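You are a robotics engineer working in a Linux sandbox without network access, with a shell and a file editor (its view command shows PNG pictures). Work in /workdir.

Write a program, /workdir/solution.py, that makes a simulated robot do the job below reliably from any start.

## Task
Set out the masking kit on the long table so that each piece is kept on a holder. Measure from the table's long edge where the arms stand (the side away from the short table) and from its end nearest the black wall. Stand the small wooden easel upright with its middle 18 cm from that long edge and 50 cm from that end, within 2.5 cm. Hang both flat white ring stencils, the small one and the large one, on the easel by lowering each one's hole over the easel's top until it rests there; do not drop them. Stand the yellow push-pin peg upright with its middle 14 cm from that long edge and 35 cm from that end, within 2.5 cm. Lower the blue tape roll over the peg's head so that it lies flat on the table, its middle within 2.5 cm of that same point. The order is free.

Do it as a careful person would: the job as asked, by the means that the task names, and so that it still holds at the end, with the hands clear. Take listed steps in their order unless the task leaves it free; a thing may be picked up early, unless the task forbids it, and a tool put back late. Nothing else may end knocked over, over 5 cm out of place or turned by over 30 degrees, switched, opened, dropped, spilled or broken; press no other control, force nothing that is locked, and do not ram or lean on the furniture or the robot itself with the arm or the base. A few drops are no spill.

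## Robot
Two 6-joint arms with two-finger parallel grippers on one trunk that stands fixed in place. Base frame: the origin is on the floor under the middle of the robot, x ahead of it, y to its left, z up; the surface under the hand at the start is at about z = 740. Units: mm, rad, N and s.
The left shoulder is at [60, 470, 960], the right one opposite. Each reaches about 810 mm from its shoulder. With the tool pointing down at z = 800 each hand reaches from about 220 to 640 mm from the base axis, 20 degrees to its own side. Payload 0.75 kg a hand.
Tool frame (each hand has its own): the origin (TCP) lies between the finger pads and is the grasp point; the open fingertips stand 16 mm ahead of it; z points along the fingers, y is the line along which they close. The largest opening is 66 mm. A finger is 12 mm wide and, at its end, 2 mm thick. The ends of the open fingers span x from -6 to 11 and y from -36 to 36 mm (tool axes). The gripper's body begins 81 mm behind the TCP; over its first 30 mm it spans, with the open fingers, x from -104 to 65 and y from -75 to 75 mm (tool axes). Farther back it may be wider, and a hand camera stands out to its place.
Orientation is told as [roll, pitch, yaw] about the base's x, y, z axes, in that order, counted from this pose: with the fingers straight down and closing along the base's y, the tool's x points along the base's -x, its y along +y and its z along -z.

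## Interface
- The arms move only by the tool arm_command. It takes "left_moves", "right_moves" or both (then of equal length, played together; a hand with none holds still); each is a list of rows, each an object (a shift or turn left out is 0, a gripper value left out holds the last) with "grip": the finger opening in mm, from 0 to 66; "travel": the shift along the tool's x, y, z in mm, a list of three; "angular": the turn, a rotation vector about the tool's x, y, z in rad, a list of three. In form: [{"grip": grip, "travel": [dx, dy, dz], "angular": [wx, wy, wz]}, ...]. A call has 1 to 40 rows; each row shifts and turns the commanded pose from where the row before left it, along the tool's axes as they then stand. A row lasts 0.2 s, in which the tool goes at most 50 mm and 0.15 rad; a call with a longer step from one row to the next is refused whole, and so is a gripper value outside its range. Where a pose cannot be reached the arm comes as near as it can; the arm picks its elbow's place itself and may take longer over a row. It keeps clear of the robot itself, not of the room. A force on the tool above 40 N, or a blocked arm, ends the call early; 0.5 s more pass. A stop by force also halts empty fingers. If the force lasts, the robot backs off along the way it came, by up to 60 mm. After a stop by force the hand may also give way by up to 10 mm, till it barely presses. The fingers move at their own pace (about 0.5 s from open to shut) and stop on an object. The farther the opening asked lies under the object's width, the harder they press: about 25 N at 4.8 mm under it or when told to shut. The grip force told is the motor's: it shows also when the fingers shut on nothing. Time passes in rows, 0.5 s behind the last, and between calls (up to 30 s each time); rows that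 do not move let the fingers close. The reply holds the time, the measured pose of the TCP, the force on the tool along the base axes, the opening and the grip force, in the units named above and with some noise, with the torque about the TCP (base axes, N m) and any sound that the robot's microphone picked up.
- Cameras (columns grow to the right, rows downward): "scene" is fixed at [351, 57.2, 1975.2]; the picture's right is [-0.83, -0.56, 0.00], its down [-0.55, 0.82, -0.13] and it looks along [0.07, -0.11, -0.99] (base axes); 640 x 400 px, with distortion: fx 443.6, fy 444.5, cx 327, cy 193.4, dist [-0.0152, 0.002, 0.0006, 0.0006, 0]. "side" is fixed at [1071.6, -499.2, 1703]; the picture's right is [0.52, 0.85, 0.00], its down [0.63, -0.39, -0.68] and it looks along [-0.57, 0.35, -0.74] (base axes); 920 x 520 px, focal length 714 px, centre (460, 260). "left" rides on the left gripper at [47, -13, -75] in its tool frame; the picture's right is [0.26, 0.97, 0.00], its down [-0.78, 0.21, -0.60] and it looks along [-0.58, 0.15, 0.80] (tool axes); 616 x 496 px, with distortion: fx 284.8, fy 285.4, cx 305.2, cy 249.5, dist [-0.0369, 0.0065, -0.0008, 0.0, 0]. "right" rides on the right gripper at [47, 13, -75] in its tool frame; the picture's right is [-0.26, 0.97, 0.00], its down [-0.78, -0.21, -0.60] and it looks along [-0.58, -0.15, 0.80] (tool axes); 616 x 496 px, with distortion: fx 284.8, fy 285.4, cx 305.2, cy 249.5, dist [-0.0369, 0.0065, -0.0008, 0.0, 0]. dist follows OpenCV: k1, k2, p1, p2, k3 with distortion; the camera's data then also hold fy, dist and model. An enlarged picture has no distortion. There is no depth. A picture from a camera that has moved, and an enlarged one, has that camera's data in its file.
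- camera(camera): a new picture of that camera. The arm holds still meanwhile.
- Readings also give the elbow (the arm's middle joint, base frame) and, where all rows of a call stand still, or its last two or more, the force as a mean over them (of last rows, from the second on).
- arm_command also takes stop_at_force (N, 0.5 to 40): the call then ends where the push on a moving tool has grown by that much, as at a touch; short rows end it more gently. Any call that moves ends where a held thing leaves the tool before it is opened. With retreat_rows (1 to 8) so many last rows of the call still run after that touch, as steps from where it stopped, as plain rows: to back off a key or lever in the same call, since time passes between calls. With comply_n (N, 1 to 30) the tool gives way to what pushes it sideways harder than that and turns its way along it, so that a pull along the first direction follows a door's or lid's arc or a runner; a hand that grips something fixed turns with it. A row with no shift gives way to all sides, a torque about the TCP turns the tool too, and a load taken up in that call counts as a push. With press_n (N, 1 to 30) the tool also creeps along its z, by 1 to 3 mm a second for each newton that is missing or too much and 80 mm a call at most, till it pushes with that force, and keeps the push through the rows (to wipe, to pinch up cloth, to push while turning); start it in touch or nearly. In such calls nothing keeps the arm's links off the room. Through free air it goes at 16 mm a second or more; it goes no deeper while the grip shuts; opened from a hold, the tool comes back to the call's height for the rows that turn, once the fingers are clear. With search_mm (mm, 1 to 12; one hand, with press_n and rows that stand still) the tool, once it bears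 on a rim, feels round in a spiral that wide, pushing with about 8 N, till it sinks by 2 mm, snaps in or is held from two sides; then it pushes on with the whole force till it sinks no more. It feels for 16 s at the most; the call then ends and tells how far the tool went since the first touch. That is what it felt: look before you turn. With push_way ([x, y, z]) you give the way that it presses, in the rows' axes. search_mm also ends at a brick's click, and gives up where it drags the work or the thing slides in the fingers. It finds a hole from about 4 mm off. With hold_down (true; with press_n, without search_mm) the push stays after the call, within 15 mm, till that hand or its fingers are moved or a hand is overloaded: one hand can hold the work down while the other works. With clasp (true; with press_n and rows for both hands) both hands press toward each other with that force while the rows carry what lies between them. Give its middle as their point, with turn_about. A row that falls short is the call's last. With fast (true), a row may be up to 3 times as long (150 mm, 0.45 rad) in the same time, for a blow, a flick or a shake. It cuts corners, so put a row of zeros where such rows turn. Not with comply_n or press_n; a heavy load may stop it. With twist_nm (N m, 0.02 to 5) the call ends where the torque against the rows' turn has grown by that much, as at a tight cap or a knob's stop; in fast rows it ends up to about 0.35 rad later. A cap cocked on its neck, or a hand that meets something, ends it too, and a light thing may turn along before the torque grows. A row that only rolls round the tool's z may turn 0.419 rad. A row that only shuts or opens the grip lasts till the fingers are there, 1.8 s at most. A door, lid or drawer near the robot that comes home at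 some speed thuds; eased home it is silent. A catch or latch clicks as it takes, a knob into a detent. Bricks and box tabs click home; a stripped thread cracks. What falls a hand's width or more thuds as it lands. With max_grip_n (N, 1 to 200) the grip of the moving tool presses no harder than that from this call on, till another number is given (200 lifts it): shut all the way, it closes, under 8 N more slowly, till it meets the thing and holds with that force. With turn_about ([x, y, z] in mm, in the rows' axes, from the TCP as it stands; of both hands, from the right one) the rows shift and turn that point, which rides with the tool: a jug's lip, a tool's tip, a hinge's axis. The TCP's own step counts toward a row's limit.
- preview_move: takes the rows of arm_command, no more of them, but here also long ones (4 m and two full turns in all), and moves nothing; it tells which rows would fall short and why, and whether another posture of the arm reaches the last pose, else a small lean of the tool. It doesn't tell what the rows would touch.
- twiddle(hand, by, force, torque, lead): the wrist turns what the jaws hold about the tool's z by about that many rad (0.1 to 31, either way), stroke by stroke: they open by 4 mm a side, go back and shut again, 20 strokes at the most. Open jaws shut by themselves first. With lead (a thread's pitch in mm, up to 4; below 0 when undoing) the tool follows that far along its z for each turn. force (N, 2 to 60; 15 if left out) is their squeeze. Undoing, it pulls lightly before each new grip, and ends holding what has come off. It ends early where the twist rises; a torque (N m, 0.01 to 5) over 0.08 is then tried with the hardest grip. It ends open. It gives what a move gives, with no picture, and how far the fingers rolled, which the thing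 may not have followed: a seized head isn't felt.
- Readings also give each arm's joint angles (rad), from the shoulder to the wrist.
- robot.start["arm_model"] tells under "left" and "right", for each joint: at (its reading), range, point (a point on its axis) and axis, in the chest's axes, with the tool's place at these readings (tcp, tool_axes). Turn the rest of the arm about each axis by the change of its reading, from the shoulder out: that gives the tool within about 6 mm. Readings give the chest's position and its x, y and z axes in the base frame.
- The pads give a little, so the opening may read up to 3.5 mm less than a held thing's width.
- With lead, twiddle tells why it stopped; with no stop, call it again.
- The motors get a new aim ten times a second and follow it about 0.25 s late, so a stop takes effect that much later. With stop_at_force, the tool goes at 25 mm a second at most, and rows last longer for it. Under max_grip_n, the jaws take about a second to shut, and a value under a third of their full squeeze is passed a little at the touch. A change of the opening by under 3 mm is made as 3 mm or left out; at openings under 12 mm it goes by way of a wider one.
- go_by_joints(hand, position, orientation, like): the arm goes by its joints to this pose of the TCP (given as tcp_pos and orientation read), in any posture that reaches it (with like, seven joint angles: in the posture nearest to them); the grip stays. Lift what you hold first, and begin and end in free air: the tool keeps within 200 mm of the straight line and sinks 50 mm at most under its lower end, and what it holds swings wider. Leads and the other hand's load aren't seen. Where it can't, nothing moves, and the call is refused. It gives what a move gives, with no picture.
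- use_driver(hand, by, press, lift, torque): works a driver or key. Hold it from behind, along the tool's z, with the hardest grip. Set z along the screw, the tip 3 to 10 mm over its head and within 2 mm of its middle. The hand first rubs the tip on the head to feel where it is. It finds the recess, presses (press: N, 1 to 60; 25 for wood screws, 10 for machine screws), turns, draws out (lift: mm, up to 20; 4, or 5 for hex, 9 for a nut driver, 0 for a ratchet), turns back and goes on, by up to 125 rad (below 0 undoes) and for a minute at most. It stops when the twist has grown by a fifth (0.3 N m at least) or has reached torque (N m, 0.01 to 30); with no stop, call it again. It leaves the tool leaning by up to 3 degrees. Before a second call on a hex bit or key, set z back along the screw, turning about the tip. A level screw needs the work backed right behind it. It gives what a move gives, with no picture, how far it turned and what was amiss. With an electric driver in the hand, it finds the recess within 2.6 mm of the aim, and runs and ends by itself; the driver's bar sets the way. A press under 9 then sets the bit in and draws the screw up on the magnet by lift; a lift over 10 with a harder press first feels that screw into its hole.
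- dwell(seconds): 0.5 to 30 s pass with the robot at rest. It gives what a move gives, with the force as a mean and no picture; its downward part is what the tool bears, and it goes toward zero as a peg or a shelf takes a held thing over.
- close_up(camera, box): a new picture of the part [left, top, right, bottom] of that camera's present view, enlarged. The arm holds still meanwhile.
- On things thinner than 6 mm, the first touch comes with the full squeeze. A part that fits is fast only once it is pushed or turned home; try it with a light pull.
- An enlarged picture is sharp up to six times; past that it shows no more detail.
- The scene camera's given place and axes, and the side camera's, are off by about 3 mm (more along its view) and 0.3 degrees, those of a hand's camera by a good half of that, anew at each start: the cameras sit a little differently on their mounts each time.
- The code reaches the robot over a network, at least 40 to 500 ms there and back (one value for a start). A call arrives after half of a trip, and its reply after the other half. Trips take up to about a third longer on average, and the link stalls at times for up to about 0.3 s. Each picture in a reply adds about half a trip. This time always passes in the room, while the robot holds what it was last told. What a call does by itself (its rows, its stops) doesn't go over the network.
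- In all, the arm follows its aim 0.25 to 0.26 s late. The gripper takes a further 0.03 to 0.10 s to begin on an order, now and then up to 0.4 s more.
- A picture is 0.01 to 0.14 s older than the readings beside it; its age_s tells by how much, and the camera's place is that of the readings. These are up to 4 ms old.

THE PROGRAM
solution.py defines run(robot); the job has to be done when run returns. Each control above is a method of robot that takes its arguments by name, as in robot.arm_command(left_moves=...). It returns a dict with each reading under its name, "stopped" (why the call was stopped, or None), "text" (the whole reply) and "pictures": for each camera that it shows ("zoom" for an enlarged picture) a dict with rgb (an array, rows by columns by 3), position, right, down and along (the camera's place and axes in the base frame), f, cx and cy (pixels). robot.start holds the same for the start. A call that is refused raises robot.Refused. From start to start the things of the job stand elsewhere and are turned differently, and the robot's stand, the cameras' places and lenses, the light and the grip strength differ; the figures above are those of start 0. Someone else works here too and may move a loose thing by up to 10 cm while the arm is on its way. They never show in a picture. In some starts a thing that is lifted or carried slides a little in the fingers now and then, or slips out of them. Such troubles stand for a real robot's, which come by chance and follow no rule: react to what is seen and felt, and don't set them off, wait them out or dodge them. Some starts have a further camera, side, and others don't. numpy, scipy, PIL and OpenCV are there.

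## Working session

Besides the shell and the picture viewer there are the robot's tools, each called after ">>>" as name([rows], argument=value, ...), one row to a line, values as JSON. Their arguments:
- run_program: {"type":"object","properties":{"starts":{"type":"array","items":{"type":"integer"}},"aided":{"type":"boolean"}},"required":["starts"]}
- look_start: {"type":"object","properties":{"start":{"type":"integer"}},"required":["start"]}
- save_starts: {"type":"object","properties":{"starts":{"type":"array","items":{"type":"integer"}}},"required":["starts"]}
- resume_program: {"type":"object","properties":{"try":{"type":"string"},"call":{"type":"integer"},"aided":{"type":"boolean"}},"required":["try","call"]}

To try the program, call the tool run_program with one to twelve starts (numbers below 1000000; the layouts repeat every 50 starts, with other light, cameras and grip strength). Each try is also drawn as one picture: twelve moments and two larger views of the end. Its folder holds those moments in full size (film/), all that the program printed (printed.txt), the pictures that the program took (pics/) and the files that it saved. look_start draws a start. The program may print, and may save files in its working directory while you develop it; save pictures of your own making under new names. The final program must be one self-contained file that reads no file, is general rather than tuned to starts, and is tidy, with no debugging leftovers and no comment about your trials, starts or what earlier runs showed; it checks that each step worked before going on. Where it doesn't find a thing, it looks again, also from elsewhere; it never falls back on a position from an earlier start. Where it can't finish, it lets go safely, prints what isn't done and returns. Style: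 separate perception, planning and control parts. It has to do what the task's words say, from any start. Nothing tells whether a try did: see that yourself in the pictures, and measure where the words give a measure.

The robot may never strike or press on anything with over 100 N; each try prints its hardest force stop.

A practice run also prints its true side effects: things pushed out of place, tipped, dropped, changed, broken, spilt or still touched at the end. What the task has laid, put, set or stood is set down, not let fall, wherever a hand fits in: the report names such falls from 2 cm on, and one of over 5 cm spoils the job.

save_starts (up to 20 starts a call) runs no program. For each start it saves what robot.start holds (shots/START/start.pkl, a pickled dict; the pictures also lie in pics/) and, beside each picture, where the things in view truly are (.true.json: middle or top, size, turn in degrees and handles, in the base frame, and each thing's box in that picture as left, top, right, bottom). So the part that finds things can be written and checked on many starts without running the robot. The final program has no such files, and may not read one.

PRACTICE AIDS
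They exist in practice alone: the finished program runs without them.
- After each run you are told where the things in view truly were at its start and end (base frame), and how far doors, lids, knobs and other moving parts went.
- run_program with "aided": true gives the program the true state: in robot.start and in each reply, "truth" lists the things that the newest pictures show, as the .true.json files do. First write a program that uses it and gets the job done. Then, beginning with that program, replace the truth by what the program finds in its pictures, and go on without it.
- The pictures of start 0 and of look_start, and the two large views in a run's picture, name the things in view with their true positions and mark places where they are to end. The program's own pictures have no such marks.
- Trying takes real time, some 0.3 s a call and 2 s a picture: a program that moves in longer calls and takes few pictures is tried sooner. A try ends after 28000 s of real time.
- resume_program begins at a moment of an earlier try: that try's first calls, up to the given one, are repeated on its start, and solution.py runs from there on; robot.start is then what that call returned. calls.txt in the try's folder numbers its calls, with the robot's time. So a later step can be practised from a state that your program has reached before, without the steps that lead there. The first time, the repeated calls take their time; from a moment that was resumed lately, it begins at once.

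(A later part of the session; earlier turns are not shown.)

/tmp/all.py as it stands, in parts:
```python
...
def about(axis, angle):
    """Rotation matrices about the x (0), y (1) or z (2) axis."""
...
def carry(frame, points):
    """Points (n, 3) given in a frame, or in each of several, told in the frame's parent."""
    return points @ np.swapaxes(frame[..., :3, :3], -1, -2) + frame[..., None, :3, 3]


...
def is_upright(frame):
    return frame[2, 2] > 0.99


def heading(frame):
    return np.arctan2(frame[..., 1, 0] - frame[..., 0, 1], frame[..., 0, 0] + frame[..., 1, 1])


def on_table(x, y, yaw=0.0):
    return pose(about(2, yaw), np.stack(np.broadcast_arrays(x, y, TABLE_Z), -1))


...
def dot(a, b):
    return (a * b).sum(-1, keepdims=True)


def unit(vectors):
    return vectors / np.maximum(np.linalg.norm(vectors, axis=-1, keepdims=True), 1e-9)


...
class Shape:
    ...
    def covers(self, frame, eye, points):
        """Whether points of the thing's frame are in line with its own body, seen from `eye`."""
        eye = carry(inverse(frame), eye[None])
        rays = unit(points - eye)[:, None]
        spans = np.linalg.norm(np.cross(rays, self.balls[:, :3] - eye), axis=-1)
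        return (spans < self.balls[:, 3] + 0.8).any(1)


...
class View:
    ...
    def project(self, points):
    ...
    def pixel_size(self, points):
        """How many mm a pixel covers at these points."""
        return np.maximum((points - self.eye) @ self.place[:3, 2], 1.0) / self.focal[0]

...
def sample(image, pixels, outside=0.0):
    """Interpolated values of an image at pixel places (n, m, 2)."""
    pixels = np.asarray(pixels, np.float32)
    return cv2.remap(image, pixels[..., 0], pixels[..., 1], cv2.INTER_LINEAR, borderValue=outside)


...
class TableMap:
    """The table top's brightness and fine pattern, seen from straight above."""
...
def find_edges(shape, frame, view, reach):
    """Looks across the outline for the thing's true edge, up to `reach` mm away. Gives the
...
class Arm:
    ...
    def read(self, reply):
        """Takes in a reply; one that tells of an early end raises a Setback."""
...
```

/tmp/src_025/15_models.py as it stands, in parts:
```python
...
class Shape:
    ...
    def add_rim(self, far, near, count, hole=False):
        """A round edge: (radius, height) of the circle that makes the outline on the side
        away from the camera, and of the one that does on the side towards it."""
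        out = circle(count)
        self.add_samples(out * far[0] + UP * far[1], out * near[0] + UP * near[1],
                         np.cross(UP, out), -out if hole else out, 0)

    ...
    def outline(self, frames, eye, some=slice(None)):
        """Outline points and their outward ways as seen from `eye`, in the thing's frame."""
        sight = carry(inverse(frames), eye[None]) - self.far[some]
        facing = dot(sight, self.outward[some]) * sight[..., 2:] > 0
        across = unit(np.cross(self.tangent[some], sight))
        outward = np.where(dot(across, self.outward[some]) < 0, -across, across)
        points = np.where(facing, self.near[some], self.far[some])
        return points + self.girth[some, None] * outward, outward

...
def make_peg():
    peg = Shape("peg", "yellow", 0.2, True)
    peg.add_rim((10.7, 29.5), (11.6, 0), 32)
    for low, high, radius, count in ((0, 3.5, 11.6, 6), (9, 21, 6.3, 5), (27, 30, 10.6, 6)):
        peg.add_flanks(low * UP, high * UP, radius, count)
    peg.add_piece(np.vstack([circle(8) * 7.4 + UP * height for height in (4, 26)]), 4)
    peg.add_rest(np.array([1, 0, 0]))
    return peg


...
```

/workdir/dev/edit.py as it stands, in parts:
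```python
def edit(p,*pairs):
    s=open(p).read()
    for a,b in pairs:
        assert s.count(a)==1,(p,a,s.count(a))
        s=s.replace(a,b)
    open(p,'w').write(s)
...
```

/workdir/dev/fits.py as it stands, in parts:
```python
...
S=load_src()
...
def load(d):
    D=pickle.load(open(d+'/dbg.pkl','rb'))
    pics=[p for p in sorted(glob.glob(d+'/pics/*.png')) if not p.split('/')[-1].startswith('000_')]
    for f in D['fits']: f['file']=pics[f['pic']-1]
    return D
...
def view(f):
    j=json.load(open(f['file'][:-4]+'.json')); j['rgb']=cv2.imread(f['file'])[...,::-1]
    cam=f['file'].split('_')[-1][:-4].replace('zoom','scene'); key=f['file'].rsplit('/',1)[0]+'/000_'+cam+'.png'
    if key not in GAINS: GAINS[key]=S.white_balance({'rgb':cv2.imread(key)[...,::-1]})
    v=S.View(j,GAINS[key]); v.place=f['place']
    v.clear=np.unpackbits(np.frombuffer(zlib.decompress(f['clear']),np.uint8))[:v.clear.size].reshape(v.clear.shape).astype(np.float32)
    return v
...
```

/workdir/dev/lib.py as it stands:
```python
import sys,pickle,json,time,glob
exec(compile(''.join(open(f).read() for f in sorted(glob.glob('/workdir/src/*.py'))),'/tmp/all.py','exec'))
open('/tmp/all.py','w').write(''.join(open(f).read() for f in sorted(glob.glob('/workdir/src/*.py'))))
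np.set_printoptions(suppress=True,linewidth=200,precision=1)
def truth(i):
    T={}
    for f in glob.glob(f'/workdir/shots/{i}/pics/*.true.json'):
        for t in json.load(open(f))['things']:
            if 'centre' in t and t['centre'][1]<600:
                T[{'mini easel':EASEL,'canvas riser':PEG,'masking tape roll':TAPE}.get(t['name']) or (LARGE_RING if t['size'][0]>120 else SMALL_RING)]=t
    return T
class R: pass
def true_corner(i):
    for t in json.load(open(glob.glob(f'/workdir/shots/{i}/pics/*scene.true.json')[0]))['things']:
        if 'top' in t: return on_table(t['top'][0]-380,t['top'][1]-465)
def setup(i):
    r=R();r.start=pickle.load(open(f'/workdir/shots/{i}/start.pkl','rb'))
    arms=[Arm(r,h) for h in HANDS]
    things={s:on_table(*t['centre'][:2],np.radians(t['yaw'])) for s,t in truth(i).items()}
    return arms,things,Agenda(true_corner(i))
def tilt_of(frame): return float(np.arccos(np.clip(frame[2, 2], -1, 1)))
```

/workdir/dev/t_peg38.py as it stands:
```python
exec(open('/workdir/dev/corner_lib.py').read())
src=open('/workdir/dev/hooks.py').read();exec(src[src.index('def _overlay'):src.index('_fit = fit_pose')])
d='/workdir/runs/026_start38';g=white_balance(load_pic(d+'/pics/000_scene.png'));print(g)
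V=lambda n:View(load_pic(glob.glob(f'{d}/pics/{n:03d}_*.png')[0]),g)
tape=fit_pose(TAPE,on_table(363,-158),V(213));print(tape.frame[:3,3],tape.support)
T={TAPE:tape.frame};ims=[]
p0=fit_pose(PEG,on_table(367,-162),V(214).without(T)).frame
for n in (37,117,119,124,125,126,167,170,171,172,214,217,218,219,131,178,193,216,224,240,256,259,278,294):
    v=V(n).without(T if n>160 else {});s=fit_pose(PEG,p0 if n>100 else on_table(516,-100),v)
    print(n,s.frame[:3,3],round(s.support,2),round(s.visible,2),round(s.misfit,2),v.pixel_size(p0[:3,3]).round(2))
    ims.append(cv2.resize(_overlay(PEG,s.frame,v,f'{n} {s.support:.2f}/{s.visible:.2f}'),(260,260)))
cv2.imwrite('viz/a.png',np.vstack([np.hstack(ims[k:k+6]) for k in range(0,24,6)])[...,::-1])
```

View /workdir/viz/a.png

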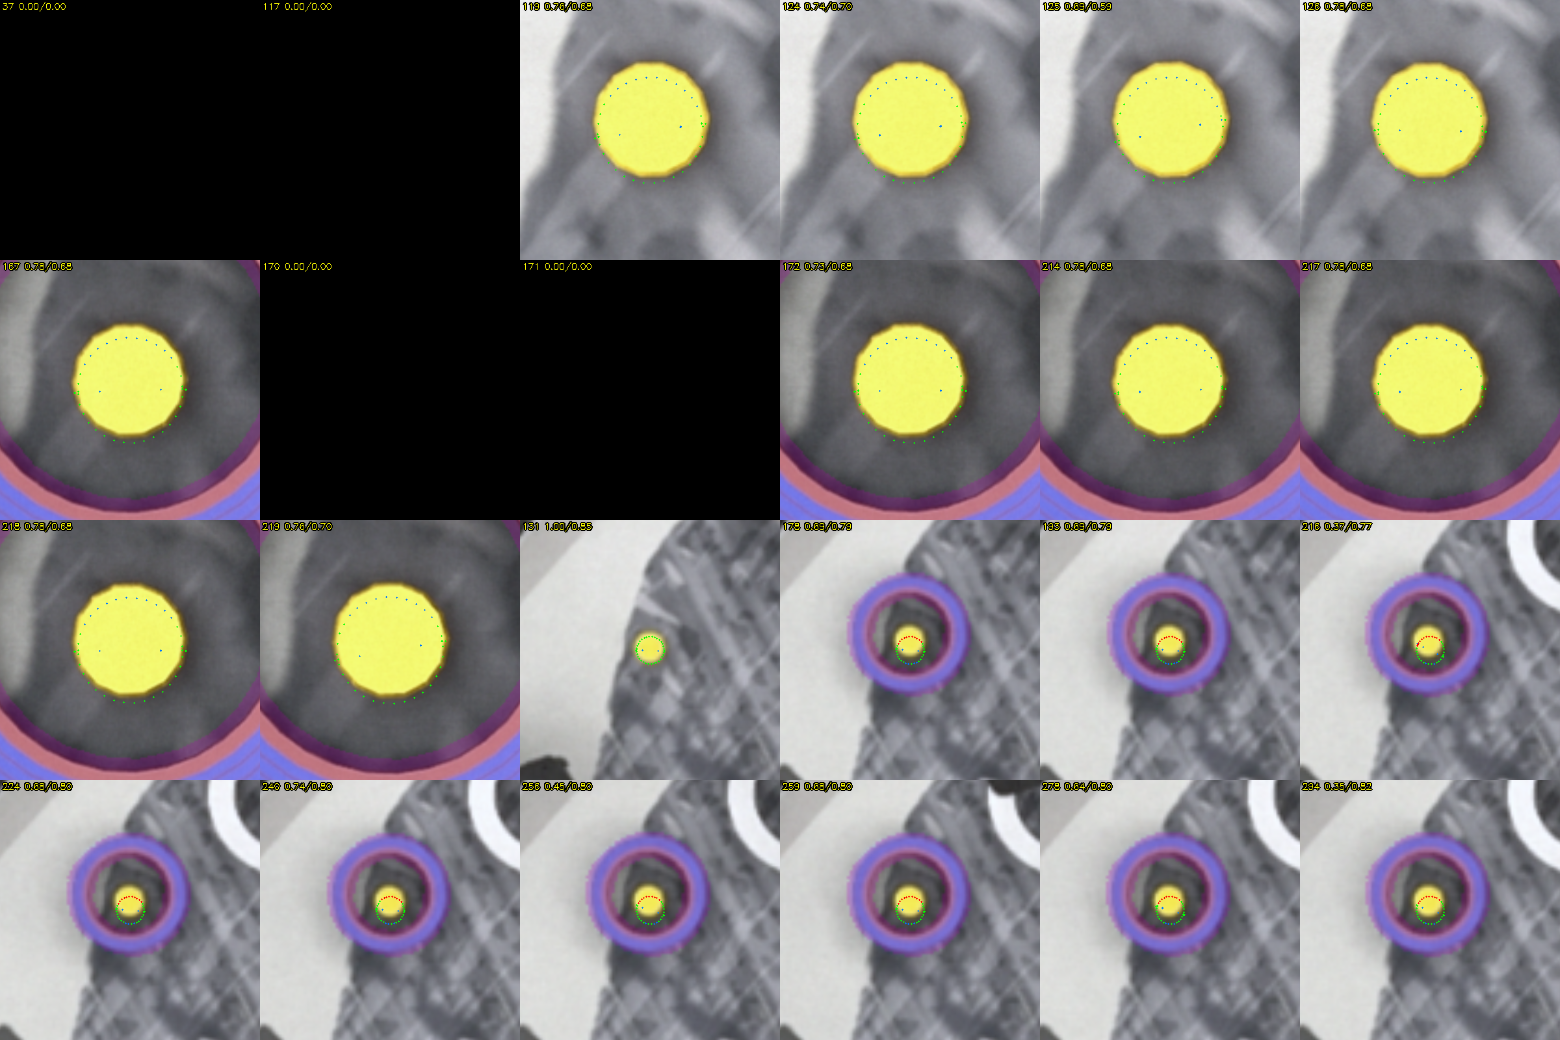

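```bash
cd /workdir; cat dev/edit.py; cat dev/t_refit.py; cat dev/fits.py; grep -n "def find_edges" -A28 src/30_things.py; python - <<'EOF'
import json,glob
for t in json.load(open(glob.glob('/workdir/shots/0/pics/*scene.true.json')[0]))['things']: print(t)
EOF
```

```text
def edit(p,*pairs):
    s=open(p).read()
    for a,b in pairs:
        assert s.count(a)==1,(p,a,s.count(a))
        s=s.replace(a,b)
    open(p,'w').write(s)
def between(p,a,b):
    s=open(p).read(); i=s.index(a); return s[i:s.index(b,i)]
from fits import *
np.set_printoptions(suppress=True,precision=1,linewidth=220)
name=sys.argv[1]; rows={}
for d in sorted(glob.glob('/workdir/runs/'+sys.argv[2]+'*')):
    D=load(d); o=offset(D)
    for f in D['fits']:
        if f['name']!=name or f['who']=='check_hold' or f['hanging']: continue
        t=truth(f)
        if not t: continue
        r=S.fit_pose(SH[name],f['guess'],view(f))
        e0,e1=(np.linalg.norm((np.array(t['centre'])-o-centre(name,x))[:2]) for x in (f['frame'],r.frame))
        rows.setdefault(f['who'],[]).append([e0,e1,f['support'],r.support,f['visible'],r.visible])
        if r.support<0.7 and r.visible>0.15: print(d[-8:],f['n'],f['who'],np.array(rows[f['who']][-1]).round(2).tolist())
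np.set_printoptions(precision=2)
for k,v in rows.items(): print(k,len(v),np.mean(v,0),np.min(v,0),np.max(v,0))
import sys,glob,pickle,zlib,json,numpy as np,cv2,types
sys.path.insert(0,'/workdir/dev')
def load_src():
    m=types.ModuleType('S'); sys.modules['S']=m
    exec(compile(''.join(open(f).read() for f in sorted(glob.glob('/workdir/src/*.py'))),'src','exec'),m.__dict__); return m
S=load_src()
SH={s.name:s for s in S.KIT}
def load(d):
    D=pickle.load(open(d+'/dbg.pkl','rb'))
    pics=[p for p in sorted(glob.glob(d+'/pics/*.png')) if not p.split('/')[-1].startswith('000_')]
    for f in D['fits']: f['file']=pics[f['pic']-1]
    return D
GAINS={}
def view(f):
    j=json.load(open(f['file'][:-4]+'.json')); j['rgb']=cv2.imread(f['file'])[...,::-1]
    cam=f['file'].split('_')[-1][:-4].replace('zoom','scene'); key=f['file'].rsplit('/',1)[0]+'/000_'+cam+'.png'
    if key not in GAINS: GAINS[key]=S.white_balance({'rgb':cv2.imread(key)[...,::-1]})
    v=S.View(j,GAINS[key]); v.place=f['place']
    v.clear=np.unpackbits(np.frombuffer(zlib.decompress(f['clear']),np.uint8))[:v.clear.size].reshape(v.clear.shape).astype(np.float32)
    return v
def truth(f,name=None):
    name=name or f['name']
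    key={'easel':'mini','peg':'canv','tape roll':'mask'}.get(name,'circ')
    ts=[t for t in f['truth'] or [] if t['name'].startswith(key) and t['centre'][1]<600]
    if key=='circ': ts=[t for t in ts if (max(t['size'])>115)==(name=='large ring')]
    return ts[0] if ts else None
MID={'easel':70,'peg':15,'tape roll':12,'large ring':2,'small ring':2}
def centre(name,frame): return frame[:3,3]+frame[:3,2]*MID[name]
def carries(D):
    out=[];last=None
    for f in D['fits']:
        if f['who']=='confirm': last=None
        if f['who']=='check_hold':
            if last!=f['name']: out.append([])
            out[-1].append(f); last=f['name']
    return out
def offset(D):
    e=[np.array(truth(f)['centre'])-centre(f['name'],f['frame']) for f in D['fits'] if f['who']=='check_place' and f['support']>0.8 and f['visible']>0.3 and truth(f)]
    return np.median(e,0)
46:def find_edges(shape, frame, view, reach):
47-    """Looks across the outline for the thing's true edge, up to `reach` mm away. Gives the
48-    points in the thing's frame, their normals and edge pixels, and which are found and visible."""
49-    points, outward = shape.outline(frame, view.eye)
50-    world = carry(frame, points)
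51-    pixels, size = view.project(world), view.pixel_size(world)
52-    normal = unit(view.project(carry(frame, points + shape.tangent)) - pixels)[:, ::-1] * [1, -1]
53-    normal *= np.sign(((view.project(carry(frame, points + outward)) - pixels) * normal)
54-                      .sum(-1, keepdims=True))
55-    pace = np.maximum(0.5, 0.35 / size)
56-    half = int(np.median(np.maximum(reach / size, 2) / pace)) + 4
57-    steps = np.arange(-half, half + 1)
58-    line = pixels[:, None] + (pace[:, None] * steps)[..., None] * normal[:, None]
59-    values, clear = sample(view.channel(shape.colour), line), sample(view.clear, line) > 0.99
60-    fall = (values[:, :-6] + values[:, 1:-5] + values[:, 2:-4]
61-            - values[:, 4:-2] - values[:, 5:-1] - values[:, 6:]) / 3
62-    fall *= clear[:, :-6] & clear[:, 6:]
63-    crest = (fall[:, 1:-1] >= fall[:, :-2]) & (fall[:, 1:-1] >= fall[:, 2:])
64-    merit = np.minimum(fall[:, 1:-1], 4 * shape.contrast) * (1 - 0.6 * np.abs(steps[4:-4]) / half)
65-    best, rows = (merit * crest).argmax(1) + 1, np.arange(len(points))
66-    offset = steps[3:-3][best] + peak_offset(*(fall[rows, best + k] for k in (-1, 0, 1)))
67-    visible = clear[:, half - 3] & clear[:, half + 3]
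68-    if shape in (EASEL, PEG):
69-        visible &= ~shape.covers(frame, view.eye, points + 2.5 * outward)
70-    found = visible & crest[rows, best - 1] & (fall[rows, best] > 0.6 * shape.contrast)
71-    visible &= found | (sample(view.glare, line)[:, [half - 3, half + 3]].max(1) < 0.5)
72-    return points, normal, pixels + (offset * pace)[:, None] * normal, found, visible
73-
74-
{'name': 'mini easel', 'centre': [559.0, 72.0, 810.0], 'size': [100.0, 104.0, 144.0], 'yaw': 147.0, 'tilt': 0, 'foot_top_z': [739.0, 882.0], 'box': [235, 197, 279, 234]}
{'name': 'long table far end', 'top': [605.0, 5.0, 740.0], 'size': [840.0, 660.0], 'yaw': -90.0}
{'name': 'circle stencil', 'centre': [260.0, 111.0, 742.0], 'size': [102.0, 97.0, 4.0], 'yaw': 180.0, 'tilt': 0, 'foot_top_z': [740.0, 744.0], 'box': [325, 265, 362, 302]}
{'name': 'circle stencil', 'centre': [265.0, 260.0, 742.0], 'size': [132.0, 126.0, 4.0], 'yaw': 180.0, 'tilt': 0, 'foot_top_z': [740.0, 744.0], 'box': [290, 305, 335, 354]}
{'name': 'canvas riser', 'centre': [609.0, -330.0, 755.0], 'size': [24.0, 24.0, 30.0], 'yaw': 159.0, 'tilt': 0, 'foot_top_z': [740.0, 770.0], 'box': [324, 78, 331, 90]}
{'name': 'masking tape roll', 'centre': [465.0, -347.0, 752.0], 'size': [92.0, 88.0, 24.0], 'yaw': 90.0, 'tilt': 0, 'foot_top_z': [740.0, 764.0], 'box': [356, 90, 389, 124]}
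```

```bash
cd /workdir; python - <<'EOF'
exec(open('dev/edit.py').read())
edit('src/30_things.py',("""        visible &= ~shape.covers(frame, view.eye, points + 2.5 * outward)
""","""        end_on = np.abs(dot(shape.tangent @ frame[:3, :3].T, unit(world - view.eye)))[:, 0] > 0.98
        visible &= ~end_on & ~shape.covers(frame, view.eye, points + 2.5 * outward)
"""))
EOF
python dev/t_peg38.py; cat /tmp/cc0.txt /tmp/cc1.txt | wc -l
```

```text
[1.  1.  1.1]
[ 364.7 -154.6  739.8] 1.0
37 [ 516. -100.  740.] 0.0 0.0 0.0 0.41
117 [ 369.4 -159.6  740. ] 0.0 0.0 0.0 0.5
119 [ 369.8 -159.4  740.1] 0.68 0.38 0.88 0.39
124 [ 369.9 -159.3  740.1] 0.68 0.38 0.86 0.39
125 [ 369.9 -159.2  740.1] 0.68 0.38 0.87 0.39
126 [ 369.9 -159.2  740.1] 0.68 0.38 0.87 0.39
167 [ 369.8 -159.3  740.1] 0.74 0.35 0.8 0.39
170 [ 369.4 -159.6  740. ] 0.0 0.0 0.0 0.39
171 [ 369.4 -159.6  740. ] 0.0 0.0 0.0 0.39
172 [ 369.9 -159.2  740.1] 0.74 0.35 0.81 0.39
214 [ 369.8 -159.3  740.1] 0.68 0.38 0.87 0.39
217 [ 369.8 -159.3  740.1] 0.71 0.36 0.84 0.39
218 [ 369.8 -159.4  740.1] 0.68 0.38 0.88 0.39
219 [ 369.4 -159.5  740.1] 0.68 0.38 0.88 0.38
131 [ 369.4 -158.6  740.1] 1.0 0.48 0.37 2.31
178 [ 371.8 -158.6  740.1] 0.69 0.48 0.86 2.31
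193 [ 371.7 -158.6  740.1] 0.69 0.48 0.87 2.31
216 [ 371.6 -158.7  740.1] 0.69 0.48 0.92 2.31
224 [ 369.9 -160.5  740.1] 0.69 0.48 1.02 2.31
240 [ 371.5 -158.3  740.1] 0.72 0.48 0.88 2.31
256 [ 371.7 -158.6  740.1] 0.69 0.48 0.92 2.31
259 [ 371.4 -158.3  740.1] 0.69 0.48 0.92 2.31
278 [ 371.5 -158.   740.1] 0.72 0.48 0.9 2.31
294 [ 371.7 -158.9  740.1] 0.69 0.48 0.91 2.31
23
```

View /workdir/viz/a.png

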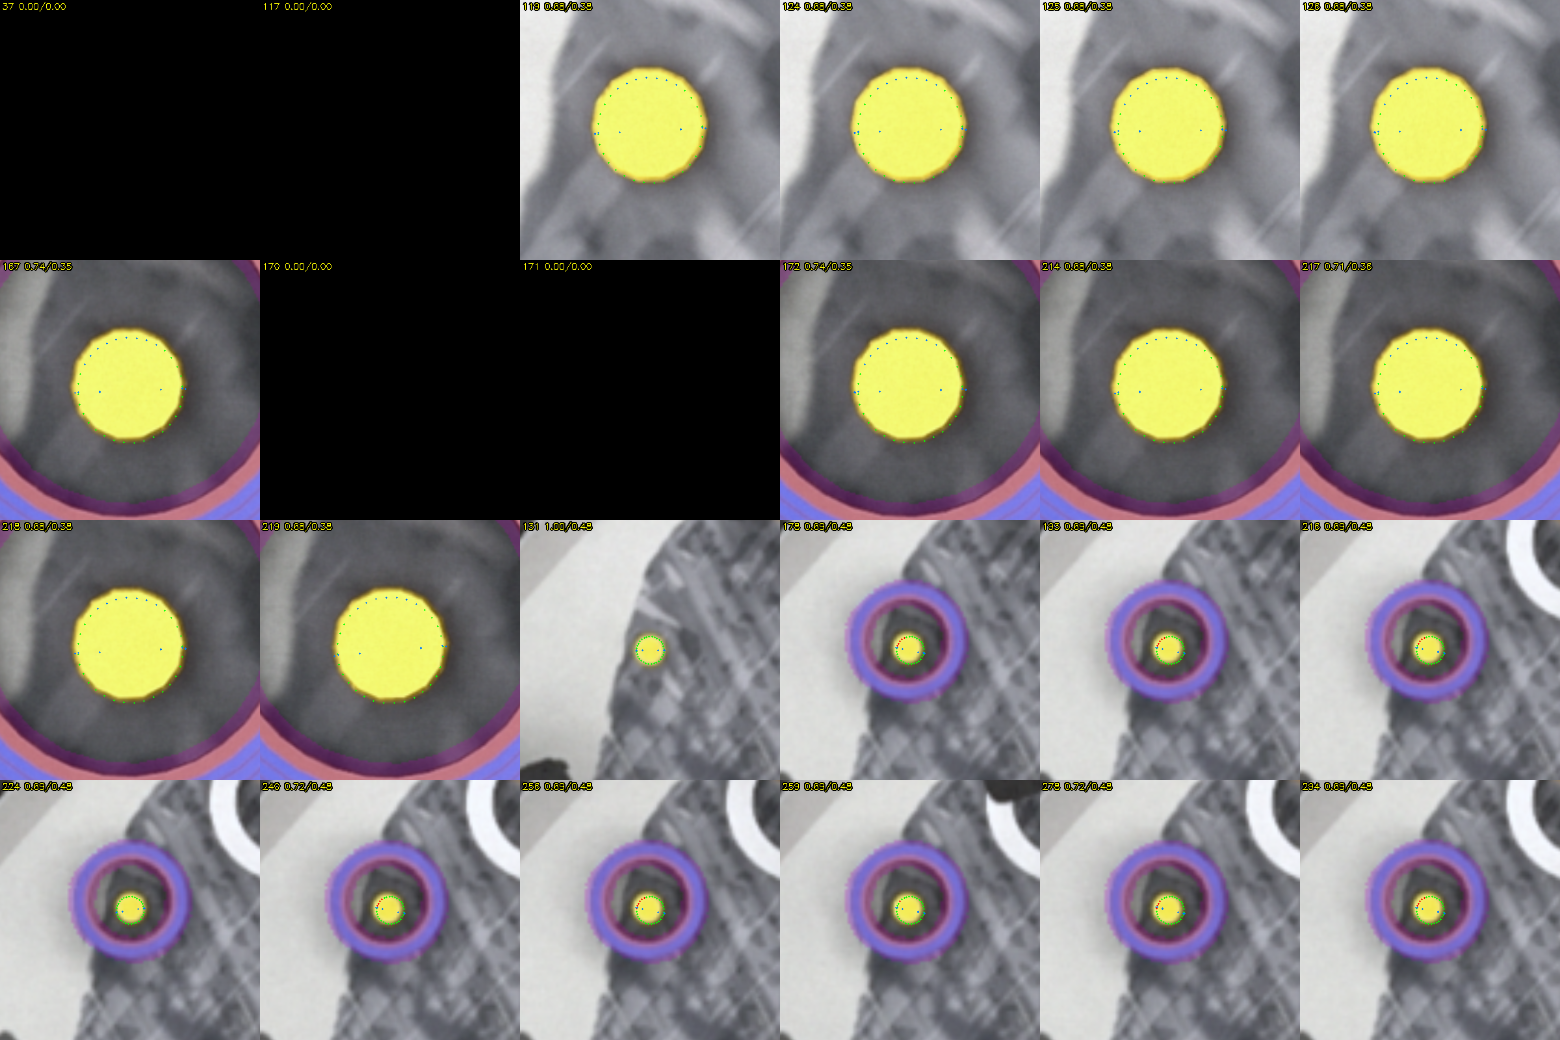

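```bash
cd /workdir; cat > dev/t_pegres.py <<'EOF'
from fits import *
np.set_printoptions(suppress=True,precision=2,linewidth=220)
P=S.PEG;rows={}
for d in sorted(glob.glob('/workdir/runs/01[67]*')+glob.glob('/workdir/runs/02[45]*')):
    D=load(d);n={}
    for f in D['fits']:
        if f['name']!='peg' or f['who'] not in('confirm','check_place') or f['support']<0.65 or f['visible']<0.4 or not S.is_upright(f['frame']): continue
        n[f['who']]=n.get(f['who'],0)+1
        if n[f['who']]>4: continue
        v=view(f);fr=f['frame']
        pts,normal,edge,found,vis=S.find_edges(P,fr,v,3)
        w=S.carry(fr,pts);res=((edge-v.project(w))*normal).sum(-1)*v.pixel_size(w)
        grp=np.r_[np.where(pts[:32,2]>15,0,1),[2]*12,[3]*10,[4]*12]
        ang=np.degrees(np.arccos(S.unit(v.eye-fr[:3,3])[2]))
        rows.setdefault((f['who'],int(min(ang,39)//8)*8),[]).append([np.median(res[found&(grp==g)]) if (found&(grp==g)).any() else np.nan for g in range(5)]+[f['support']])
print('far-rim near-rim base waist head support')
for k in sorted(rows): print(k,len(rows[k]),np.nanmean(rows[k],0),np.nanstd(rows[k],0))
EOF
cd dev; python t_pegres.py 2>&1 | grep -v Warn; cat /tmp/cc0.txt /tmp/cc1.txt | wc -l
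```

```text
  for k in sorted(rows): print(k,len(rows[k]),np.nanmean(rows[k],0),np.nanstd(rows[k],0))
  var = nanvar(a, axis=axis, dtype=dtype, out=out, ddof=ddof,
far-rim near-rim base waist head support
('check_place', 0) 15 [ 0.24 -0.41   nan   nan  0.28  0.92] [0.26 0.8   nan  nan 0.09 0.07]
('check_place', 8) 26 [0.11 0.01 0.55  nan 0.34 0.98] [0.32 0.2  0.27  nan 0.23 0.04]
('check_place', 16) 30 [0.07 0.13 0.25  nan 0.27 0.99] [0.15 0.25 0.18  nan 0.16 0.04]
('check_place', 24) 2 [ 0.05 -0.1   0.22   nan  0.31  1.  ] [0.01 0.01 0.04  nan 0.   0.  ]
('check_place', 32) 43 [ 0.05  0.04  0.26 -0.1   0.16  0.97] [0.13 0.09 0.1  1.08 0.09 0.07]
('confirm', 0) 13 [0.39 0.03  nan  nan  nan 0.96] [0.31 0.1   nan  nan  nan 0.09]
('confirm', 8) 32 [0.11 0.07 0.23  nan 0.35 0.98] [0.13 0.08 0.11  nan 0.14 0.06]
('confirm', 16) 58 [0.07 0.   0.18  nan 0.24 1.  ] [0.11 0.08 0.12  nan 0.19 0.  ]
('confirm', 24) 15 [0.09 0.07 0.16  nan 0.25 1.  ] [0.19 0.2  0.19  nan 0.25 0.02]
('confirm', 32) 2 [ 0.13  0.09 -0.07 -0.03  0.69  0.88] [0.03 0.03 0.38 0.92 0.37 0.05]
34
```

```bash
cd /workdir; python - <<'EOF'
exec(open('dev/edit.py').read())
edit('src/15_models.py',("""        facing = dot(sight, self.outward[some]) * sight[..., 2:] > 0
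""",""),("""        points = np.where(facing, self.near[some], self.far[some])
""","""        near_shows = dot(self.near[some] - self.far[some], outward) > 0
        points = np.where(near_shows, self.near[some], self.far[some])
"""),("peg.add_rim((10.7, 29.5), (11.6, 0), 32)","peg.add_rim((10.8, 29.5), (11.7, 0), 32)"),
("((0, 3.5, 11.6, 6), (9, 21, 6.3, 5), (27, 30, 10.6, 6))","((0, 3.5, 11.8, 6), (9, 21, 6.3, 5), (27, 30, 10.8, 6))"))
EOF
python dev/t_peg38.py; cat /tmp/cc0.txt /tmp/cc1.txt | wc -l
```

```text
[1.  1.  1.1]
[ 364.7 -154.6  739.8] 1.0
37 [ 516. -100.  740.] 0.0 0.0 0.0 0.41
117 [ 368.6 -158.5  740.1] 0.0 0.0 0.0 0.5
119 [ 368.7 -158.4  740.2] 1.0 0.48 0.5 0.39
124 [ 368.7 -158.5  740.2] 1.0 0.48 0.49 0.39
125 [ 368.7 -158.5  740.2] 1.0 0.48 0.49 0.39
126 [ 368.7 -158.5  740.2] 1.0 0.48 0.49 0.39
167 [ 368.7 -158.5  740.2] 1.0 0.48 0.52 0.39
170 [ 368.6 -158.5  740.1] 0.0 0.0 0.0 0.39
171 [ 368.6 -158.5  740.1] 0.0 0.0 0.0 0.39
172 [ 368.7 -158.4  740.2] 1.0 0.48 0.52 0.39
214 [ 368.6 -158.5  740.2] 1.0 0.48 0.52 0.39
217 [ 368.7 -158.5  740.2] 1.0 0.48 0.52 0.39
218 [ 368.7 -158.4  740.2] 1.0 0.48 0.52 0.39
219 [ 368.5 -158.4  740.2] 1.0 0.48 0.5 0.38
131 [ 369.2 -158.4  740.1] 1.0 0.48 0.12 2.31
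178 [ 369.5 -158.3  740.1] 1.0 0.48 0.84 2.31
193 [ 368.3 -158.   740.1] 1.0 0.48 0.83 2.31
216 [ 369.4 -158.3  740.1] 1.0 0.48 0.81 2.31
224 [ 368.2 -158.3  740.1] 1.0 0.48 0.79 2.31
240 [ 369.2 -158.1  740.1] 1.0 0.48 0.8 2.31
256 [ 369.8 -158.2  740.1] 1.0 0.48 0.84 2.31
259 [ 368.7 -158.1  740.1] 1.0 0.48 0.79 2.31
278 [ 367.7 -158.   740.1] 1.0 0.48 0.82 2.31
294 [ 367.5 -158.3  740.1] 1.0 0.48 0.82 2.31
41
```

View /workdir/viz/a.png

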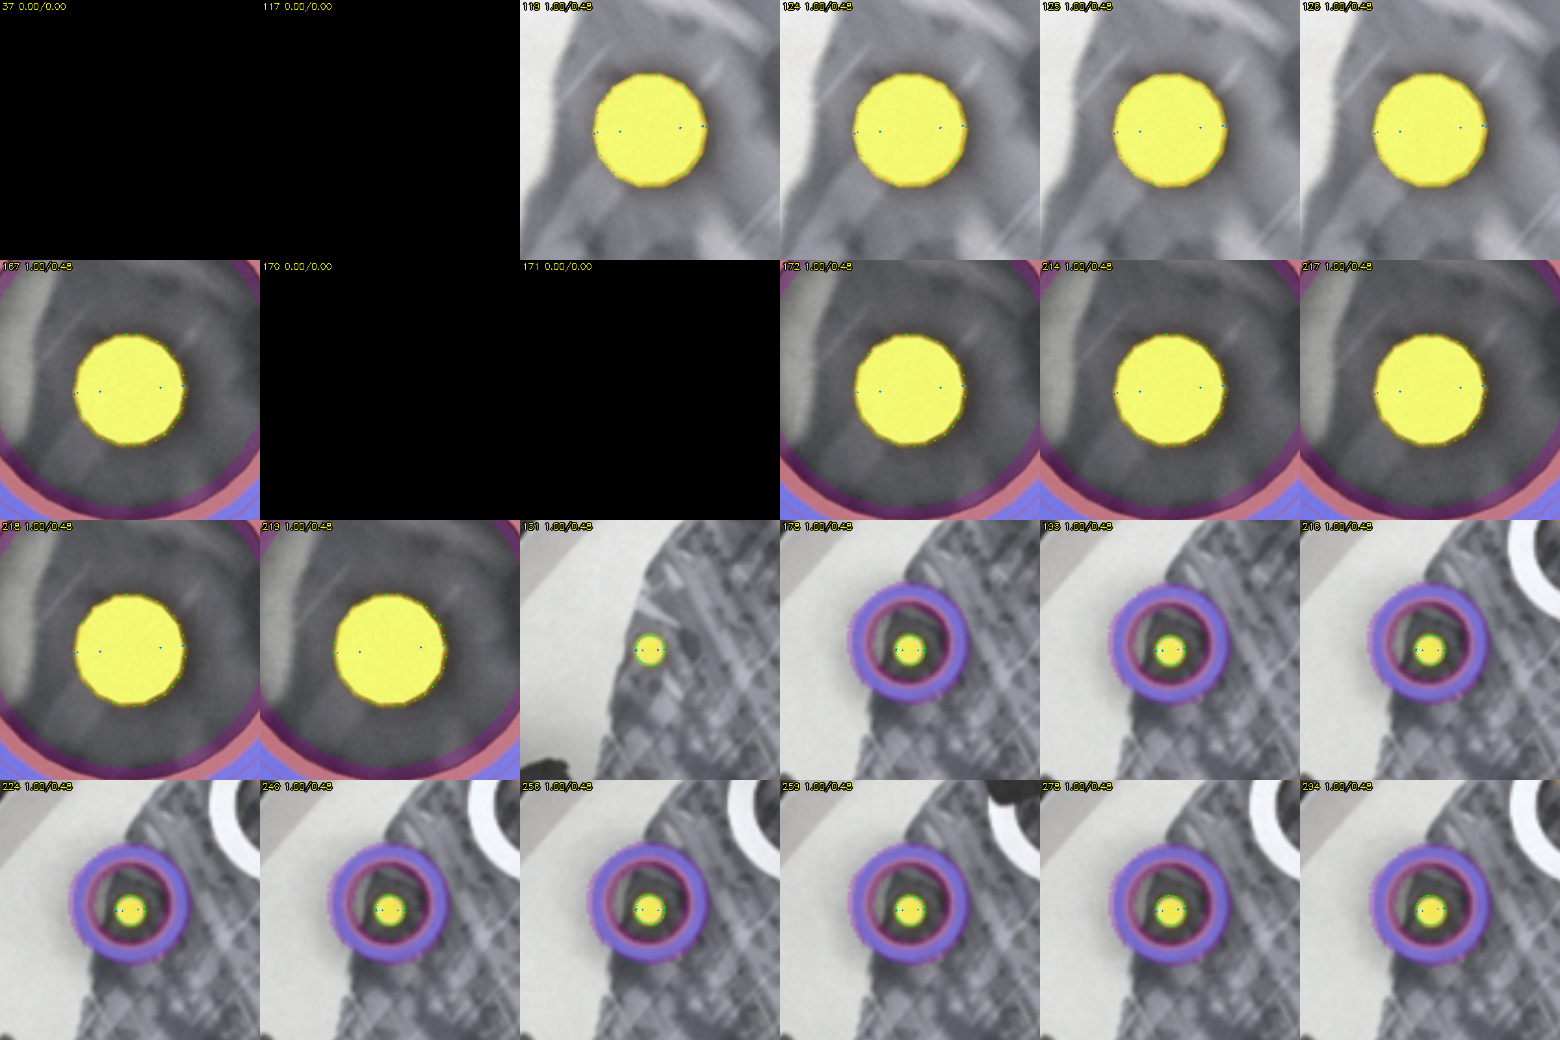

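```bash
cd /workdir; sleep 500; cat /tmp/cc0.txt /tmp/cc1.txt | sort | tr '\n' ';' ; cat /tmp/cc0.txt /tmp/cc1.txt | wc -l; pgrep -f t_corner_cache
```

```text
007_start2 14 [12.5 -9.6];008_start0 10 [ 6.1 -9.9];008_start1 10 [-6.1 10.6];008_start3 10 [ 3.1 -0.6];008_start4 10 [-1.9 -4.5];008_start5 10 [ 4.1 -4.7];008_start6 10 [ 2.  -1.9];008_start7 10 [-5.7 -2.6];008_start8 10 [5. 0.];009_start5 10 [ 4.1 -3.7];009_start7 10 [-5.7 -1.6];010_start10 10 [0.3 6.6];010_start11 10 [-0.2  0.6];010_start12 10 [-10.8  -3.6];010_start13 10 [ 5. -3.];010_start18 10 [5. 3.];010_start2 10 [12.5 -9.6];010_start20 10 [9. 7.];010_start28 10 [1.8 3.1];010_start3 10 [ 4.1 -1.6];010_start6 10 [ 2.  -1.9];010_start8 10 [5. 0.];010_start9 10 [ 0.9 -7.4];011_start14 10 [ -1.1 -13.5];011_start15 10 [ 6.  -1.3];011_start16 10 [0.2 6.4];011_start17 10 [4.8 4.1];011_start19 10 [6.1 6.3];011_start21 10 [-9. -5.];011_start22 10 [1.2 0.4];011_start23 10 [ 1.1 -3.6];011_start24 10 [-4. -4.];011_start25 10 [-3.1  7.5];011_start26 10 [-4. -2.];011_start4 10 [-1.9 -4.5];012_start0 10 [ 6.1 -9.9];012_start1 10 [-6.1 10.6];012_start107 10 [1. 1.];012_start113 10 [  2. -12.];012_start158 10 [ 1.7 -1.8];012_start206 10 [5.  7.5];012_start268 10 [-8.3 -3.7];012_start27 10 [3.8 1.7];012_start29 10 [-1.1 -4.9];012_start69 10 [-1.2 -4.1];012_start72 10 [-1.5 -7.6];012_start74 10 [-7.7  2.4];013_start52 10 [0.2 3.5];013_start54 10 [2.8 5.1];013_start59 10 [-4.  7.];013_start68 10 [-0.8  8.6];013_start70 10 [-5.9 -2.5];013_start77 10 [ 1.9 -8.4];014_start53 10 [ 6.2 -1.1];014_start55 10 [4.1 8.3];014_start58 10 [ 9.4 -0.9];014_start60 10 [-1.  6.];014_start62 10 [ 7.1 -6.6];014_start67 10 [3. 9.];015_start51 10 [9.9 1.7];015_start56 10 [ 1.9 -3.8];015_start57 10 [4.2 1.7];015_start61 10 [ 2.3 -3.3];015_start64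 10 [-6.  0.];015_start66 10 [-5.5 -5.6];016_start51 10 [10.8  1.3];016_start64 10 [-6.  0.];016_start66 10 [-5.5 -4.6];016_start73 10 [-5.2 -1.4];017_start302 10 [-3.8 -1.4];017_start353 10 [5. 5.];017_start404 10 [0. 1.];017_start455 10 [-0.8  2.7];017_start510 10 [2.3 2.2];017_start561 10 [7.9 1.7];017_start612 10 [10.2  1.9];017_start665 10 [-7.  -0.3];017_start717 10 [5.9 7.6];017_start770 10 [ 1.8 -0.9];017_start825 10 [-9.8 -5.6];017_start878 10 [-0.1 -2.5];024_start1001 10 [-8.8 -0.3];024_start1006 10 [4.  9.5];024_start1014 10 [ 3. -1.];024_start1058 10 [-7.5 -3.3];024_start1106 10 [ 2. -3.];024_start1151 10 [-3.8 -5.9];024_start1170 10 [ -3. -11.];024_start353 10 [4.1 5.4];025_start1001 10 [-7.8 -0.3];025_start1052 10 [ 5.6 -0.1];025_start1059 10 [ 3.  -0.5];025_start1106 10 [ 2. -3.];025_start1122 10 [14.  6.];025_start1123 10 [5.2 0.9];026_start30 10 [2.2 8.9];026_start31 10 [ 7.4 -0.9];026_start32 10 [0. 2.];026_start33 10 [11.9  0.6];026_start34 10 [ 3. -8.];026_start35 10 [-4.8  3.5];026_start36 10 [ 4.1 -7.1];026_start37 10 [-1.7  1.2];026_start38 10 [3.  2.5];026_start39 10 [-70.4   6.1];105
```

```bash
cd /workdir; cat > dev/t_corner3.py <<'EOF'
exec(open('/workdir/dev/lib.py').read())
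import warnings;warnings.simplefilter('ignore')
np.set_printoptions(precision=2)
AREA,CELL=TableMap.AREA,TableMap.CELL
O=np.array([AREA[0][0],AREA[1][0],0.])
def strips(L,axis,yaw,along):
    across=np.arange(*AREA[axis],1.0)
    spots=np.zeros((len(across),len(along),3));spots[...,axis],spots[...,1-axis]=across[:,None],along
    cells=(spots@about(2,yaw).T-O)/CELL
    return across,np.array([sample(l,cells[...,1::-1],np.nan) for l in L])
def load(f):
    z=np.load(f);L=z['L'].astype(np.float32);c=z['old']
    for l in L[1:]: l-=np.nanmedian(l-L[0])
    if 'start39' in f: c=on_table(228.5,-404,0)
    yaw=heading(c);p=about(2,yaw).T@c[:3,3]
    return L,z['eyes'],yaw,p[0]+4,p[1]
def rise(g): return 1-np.exp(g[...,:-6,:]-g[...,6:,:])
def m_old(G): return np.nan_to_num(rise(np.nanmin(G,0))).clip(-.5,1).mean(1)
if __name__=='__main__':
  for f in sorted(glob.glob('/tmp/flat_*.npz')):
    L,eyes,yaw,ex,ey=load(f);out=[]
    for axis,e,along in ((0,ex,np.arange(-400,400,4.)),(1,ey,np.arange(ex+20,ex+400,2.))):
        a,G=strips(L,axis,yaw,along);a=a[3:-3];s=m_old(G)
        out+=[s[np.abs(a-e)<5].max(),s[a<e-10].max(),a[a<e-10][s[a<e-10].argmax()]-e,s[a>e+10].max(),a[a>e+10][s[a>e+10].argmax()]-e]
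    print(f[10:-4].ljust(14),'true %.2f out %.2f@%4.0f in %.2f@%3.0f   | true %.2f out %.2f@%4.0f in %.2f@%3.0f'%tuple(out),eyes[0].round(),round(ex))
EOF
python dev/t_corner3.py > /tmp/m_old.txt; sort -k3,3n /tmp/m_old.txt | head -30; echo; sort -k5,5r /tmp/m_old.txt | head -8;  echo; sed 's/@ */@/g' /tmp/m_old.txt | sort -k10,10n | head -8; echo; sed 's/@ */@/g' /tmp/m_old.txt | sort -k12,12r | head -5;  echo; sed 's/@ */@/g' /tmp/m_old.txt | sort -k14,14r | head -5; echo;  sed 's/@ */@/g' /tmp/m_old.txt | sort -k7,7r | head -5
```

```text
026_start39    true 0.31 out 0.41@ -72 in 0.10@ 36   | true 0.58 out 0.21@-213 in 0.10@532 [ 947.   91. 1935.] 232
010_start6     true 0.42 out 0.19@ -91 in 0.09@ 33   | true 0.42 out 0.10@-143 in 0.11@537 [1104.  192. 2299.] 233
010_start9     true 0.42 out 0.17@ -97 in 0.10@ 34   | true 0.55 out 0.16@-137 in 0.11@535 [ 867. -297. 1925.] 233
008_start6     true 0.43 out 0.19@ -91 in 0.10@ 33   | true 0.42 out 0.09@-143 in 0.11@537 [1104.  192. 2299.] 233
014_start58    true 0.44 out 0.36@ -74 in 0.08@ 33   | true 0.58 out 0.14@-208 in 0.11@109 [ 876. -127. 1940.] 240
024_start1006  true 0.44 out 0.22@ -92 in 0.10@ 33   | true 0.46 out 0.11@-135 in 0.11@532 [ 803.  233. 2025.] 234
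012_start206   true 0.45 out 0.17@ -93 in 0.11@ 33   | true 0.44 out 0.08@-140 in 0.11@535 [ 687.  550. 2008.] 233
013_start68    true 0.45 out 0.15@ -94 in 0.09@ 33   | true 0.50 out 0.10@-216 in 0.12@109 [ 818.   44. 1975.] 229
024_start1058  true 0.46 out 0.15@ -87 in 0.08@ 34   | true 0.60 out 0.15@-218 in 0.12@535 [ 632.  399. 1991.] 224
024_start1106  true 0.47 out 0.20@ -94 in 0.09@ 33   | true 0.48 out 0.08@-143 in 0.11@539 [ 817. -115. 1957.] 231
017_start510   true 0.48 out 0.27@ -93 in 0.09@ 33   | true 0.47 out 0.21@-159 in 0.12@537 [ 842.  -56. 1963.] 235
025_start1106  true 0.48 out 0.20@ -94 in 0.09@ 33   | true 0.47 out 0.08@-142 in 0.11@539 [ 817. -115. 1957.] 231
010_start10    true 0.49 out 0.22@ -92 in 0.09@ 33   | true 0.54 out 0.20@-162 in 0.11@535 [ 864. -217. 2305.] 232
012_start158   true 0.49 out 0.16@ -96 in 0.08@ 33   | true 0.61 out 0.15@ -11 in 0.10@108 [ 805. -185. 1951.] 234
015_start56    true 0.49 out 0.22@ -93 in 0.09@ 33   | true 0.51 out 0.11@-158 in 0.11@536 [ 746. -182. 2021.] 237
026_start31    true 0.49 out 0.26@ -96 in 0.09@ 33   | true 0.55 out 0.17@-210 in 0.10@534 [ 752.  110. 1979.] 238
010_start18    true 0.50 out 0.18@ -70 in 0.10@ 33   | true 0.61 out 0.08@-217 in 0.12@108 [ 864. -215. 1929.] 234
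012_start268   true 0.50 out 0.15@ -90 in 0.09@ 34   | true 0.63 out 0.11@-214 in 0.11@109 [ 816. -293. 1921.] 224
026_start37    true 0.52 out 0.20@ -93 in 0.05@342   | true 0.55 out 0.13@-171 in 0.11@533 [ 631. -235. 1993.] 231
013_start59    true 0.53 out 0.18@ -95 in 0.11@ 34   | true 0.38 out 0.16@-129 in 0.12@538 [ 551.  324. 2032.] 225
026_start38    true 0.53 out 0.18@ -90 in 0.10@ 33   | true 0.49 out 0.13@-135 in 0.10@537 [ 376. -165. 1994.] 233
007_start2     true 0.54 out 0.33@ -95 in 0.08@ 34   | true 0.57 out 0.11@-202 in 0.11@110 [ 219.  452. 2302.] 239
012_start72    true 0.54 out 0.22@-145 in 0.08@ 34   | true 0.54 out 0.06@ -34 in 0.09@112 [ 875. -151. 1929.] 280
014_start60    true 0.54 out 0.22@ -89 in 0.11@ 33   | true 0.46 out 0.23@-165 in 0.11@534 [ 630.    1. 2010.] 228
017_start561   true 0.54 out 0.41@-167 in 0.08@ 34   | true 0.56 out 0.16@-183 in 0.11@108 [ 740. -160. 1978.] 341
024_start1151  true 0.54 out 0.18@-197 in 0.08@ 34   | true 0.52 out 0.00@-204 in 0.09@137 [ 835.  123. 2033.] 328
013_start52    true 0.55 out 0.18@ -90 in 0.09@198   | true 0.64 out 0.14@-209 in 0.12@108 [ 531.  -27. 2030.] 230
008_start7     true 0.56 out 0.28@-188 in 0.05@318   | true 0.63 out 0.16@-169 in 0.11@537 [ 878.  -45. 1990.] 327
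010_start2     true 0.56 out 0.18@ -93 in 0.09@199   | true 0.52 out 0.13@-208 in 0.12@110 [ 219.  452. 2302.] 239
012_start69    true 0.56 out 0.24@-187 in 0.08@ 34   | true 0.63 out 0.13@-173 in 0.10@537 [ 954.  142. 1961.] 325

011_start15    true 0.57 out 0.48@-174 in 0.10@ 34   | true 0.43 out 0.11@-132 in 0.11@110 [ 978.  -71. 1992.] 334
010_start20    true 0.62 out 0.46@-124 in 0.10@ 34   | true 0.56 out 0.05@-175 in 0.11@533 [ 981.  -19. 1950.] 288
017_start561   true 0.54 out 0.41@-167 in 0.08@ 34   | true 0.56 out 0.16@-183 in 0.11@108 [ 740. -160. 1978.] 341
026_start39    true 0.31 out 0.41@ -72 in 0.10@ 36   | true 0.58 out 0.21@-213 in 0.10@532 [ 947.   91. 1935.] 232
014_start55    true 0.57 out 0.40@-168 in 0.10@ 34   | true 0.58 out 0.04@ -11 in 0.11@531 [ 843.  170. 1962.] 334
025_start1122  true 0.57 out 0.40@-117 in 0.08@ 34   | true 0.71 out 0.12@ -11 in 0.10@107 [ 718.  -57. 1984.] 293
017_start612   true 0.59 out 0.40@-115 in 0.05@529   | true 0.50 out 0.04@-211 in 0.08@111 [ 695.  -67. 2014.] 291
015_start57    true 0.57 out 0.39@-169 in 0.05@532   | true 0.64 out 0.25@-165 in 0.11@534 [ 850.  100. 1994.] 335

025_start1123  true 0.56 out 0.22@-140 in 0.10@33   | true 0.33 out 0.13@-167 in 0.14@111 [ 627.  123. 2002.] 286
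017_start878   true 0.58 out 0.24@-143 in 0.09@34   | true 0.37 out 0.16@-170 in 0.10@537 [ 663.  -10. 2004.] 278
013_start59    true 0.53 out 0.18@-95 in 0.11@34   | true 0.38 out 0.16@-129 in 0.12@538 [ 551.  324. 2032.] 225
010_start13    true 0.61 out 0.15@-144 in 0.10@34   | true 0.41 out 0.13@-11 in 0.10@533 [ 705.  -45. 2011.] 284
008_start6     true 0.43 out 0.19@-91 in 0.10@33   | true 0.42 out 0.09@-143 in 0.11@537 [1104.  192. 2299.] 233
010_start6     true 0.42 out 0.19@-91 in 0.09@33   | true 0.42 out 0.10@-143 in 0.11@537 [1104.  192. 2299.] 233
016_start73    true 0.60 out 0.24@-139 in 0.10@34   | true 0.42 out 0.13@-169 in 0.16@108 [ 756.  181. 1981.] 271
017_start665   true 0.56 out 0.25@-189 in 0.09@34   | true 0.42 out 0.11@-135 in 0.11@112 [ 798.  404. 2008.] 324

026_start36    true 0.59 out 0.33@-138 in 0.08@34   | true 0.60 out 0.32@-158 in 0.09@540 [ 803.  255. 1969.] 285
008_start3     true 0.61 out 0.26@-138 in 0.09@34   | true 0.58 out 0.27@-168 in 0.10@535 [ 605.  251. 1981.] 283
015_start57    true 0.57 out 0.39@-169 in 0.05@532   | true 0.64 out 0.25@-165 in 0.11@534 [ 850.  100. 1994.] 335
015_start61    true 0.56 out 0.28@-173 in 0.09@34   | true 0.51 out 0.23@-209 in 0.12@112 [ 934.   15. 1962.] 333
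014_start60    true 0.54 out 0.22@-89 in 0.11@33   | true 0.46 out 0.23@-165 in 0.11@534 [ 630.    1. 2010.] 228

016_start73    true 0.60 out 0.24@-139 in 0.10@34   | true 0.42 out 0.13@-169 in 0.16@108 [ 756.  181. 1981.] 271
025_start1123  true 0.56 out 0.22@-140 in 0.10@33   | true 0.33 out 0.13@-167 in 0.14@111 [ 627.  123. 2002.] 286
011_start23    true 0.57 out 0.22@-137 in 0.09@34   | true 0.44 out 0.14@-10 in 0.14@108 [ 843. -205. 1964.] 281
012_start27    true 0.60 out 0.24@-138 in 0.11@34   | true 0.55 out 0.19@-175 in 0.13@537 [ 893.  253. 1921.] 280
008_start8     true 0.63 out 0.17@-94 in 0.09@34   | true 0.63 out 0.15@-210 in 0.13@534 [ 205.  274. 1956.] 234

012_start27    true 0.60 out 0.24@-138 in 0.11@34   | true 0.55 out 0.19@-175 in 0.13@537 [ 893.  253. 1921.] 280
013_start59    true 0.53 out 0.18@-95 in 0.11@34   | true 0.38 out 0.16@-129 in 0.12@538 [ 551.  324. 2032.] 225
014_start53    true 0.60 out 0.27@-137 in 0.11@34   | true 0.55 out 0.18@-168 in 0.11@538 [ 730.  308. 1954.] 287
012_start0     true 0.58 out 0.20@-93 in 0.11@33   | true 0.43 out 0.19@-170 in 0.10@538 [ 351.   57. 1975.] 237
012_start206   true 0.45 out 0.17@-93 in 0.11@33   | true 0.44 out 0.08@-140 in 0.11@535 [ 687.  550. 2008.] 233
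```

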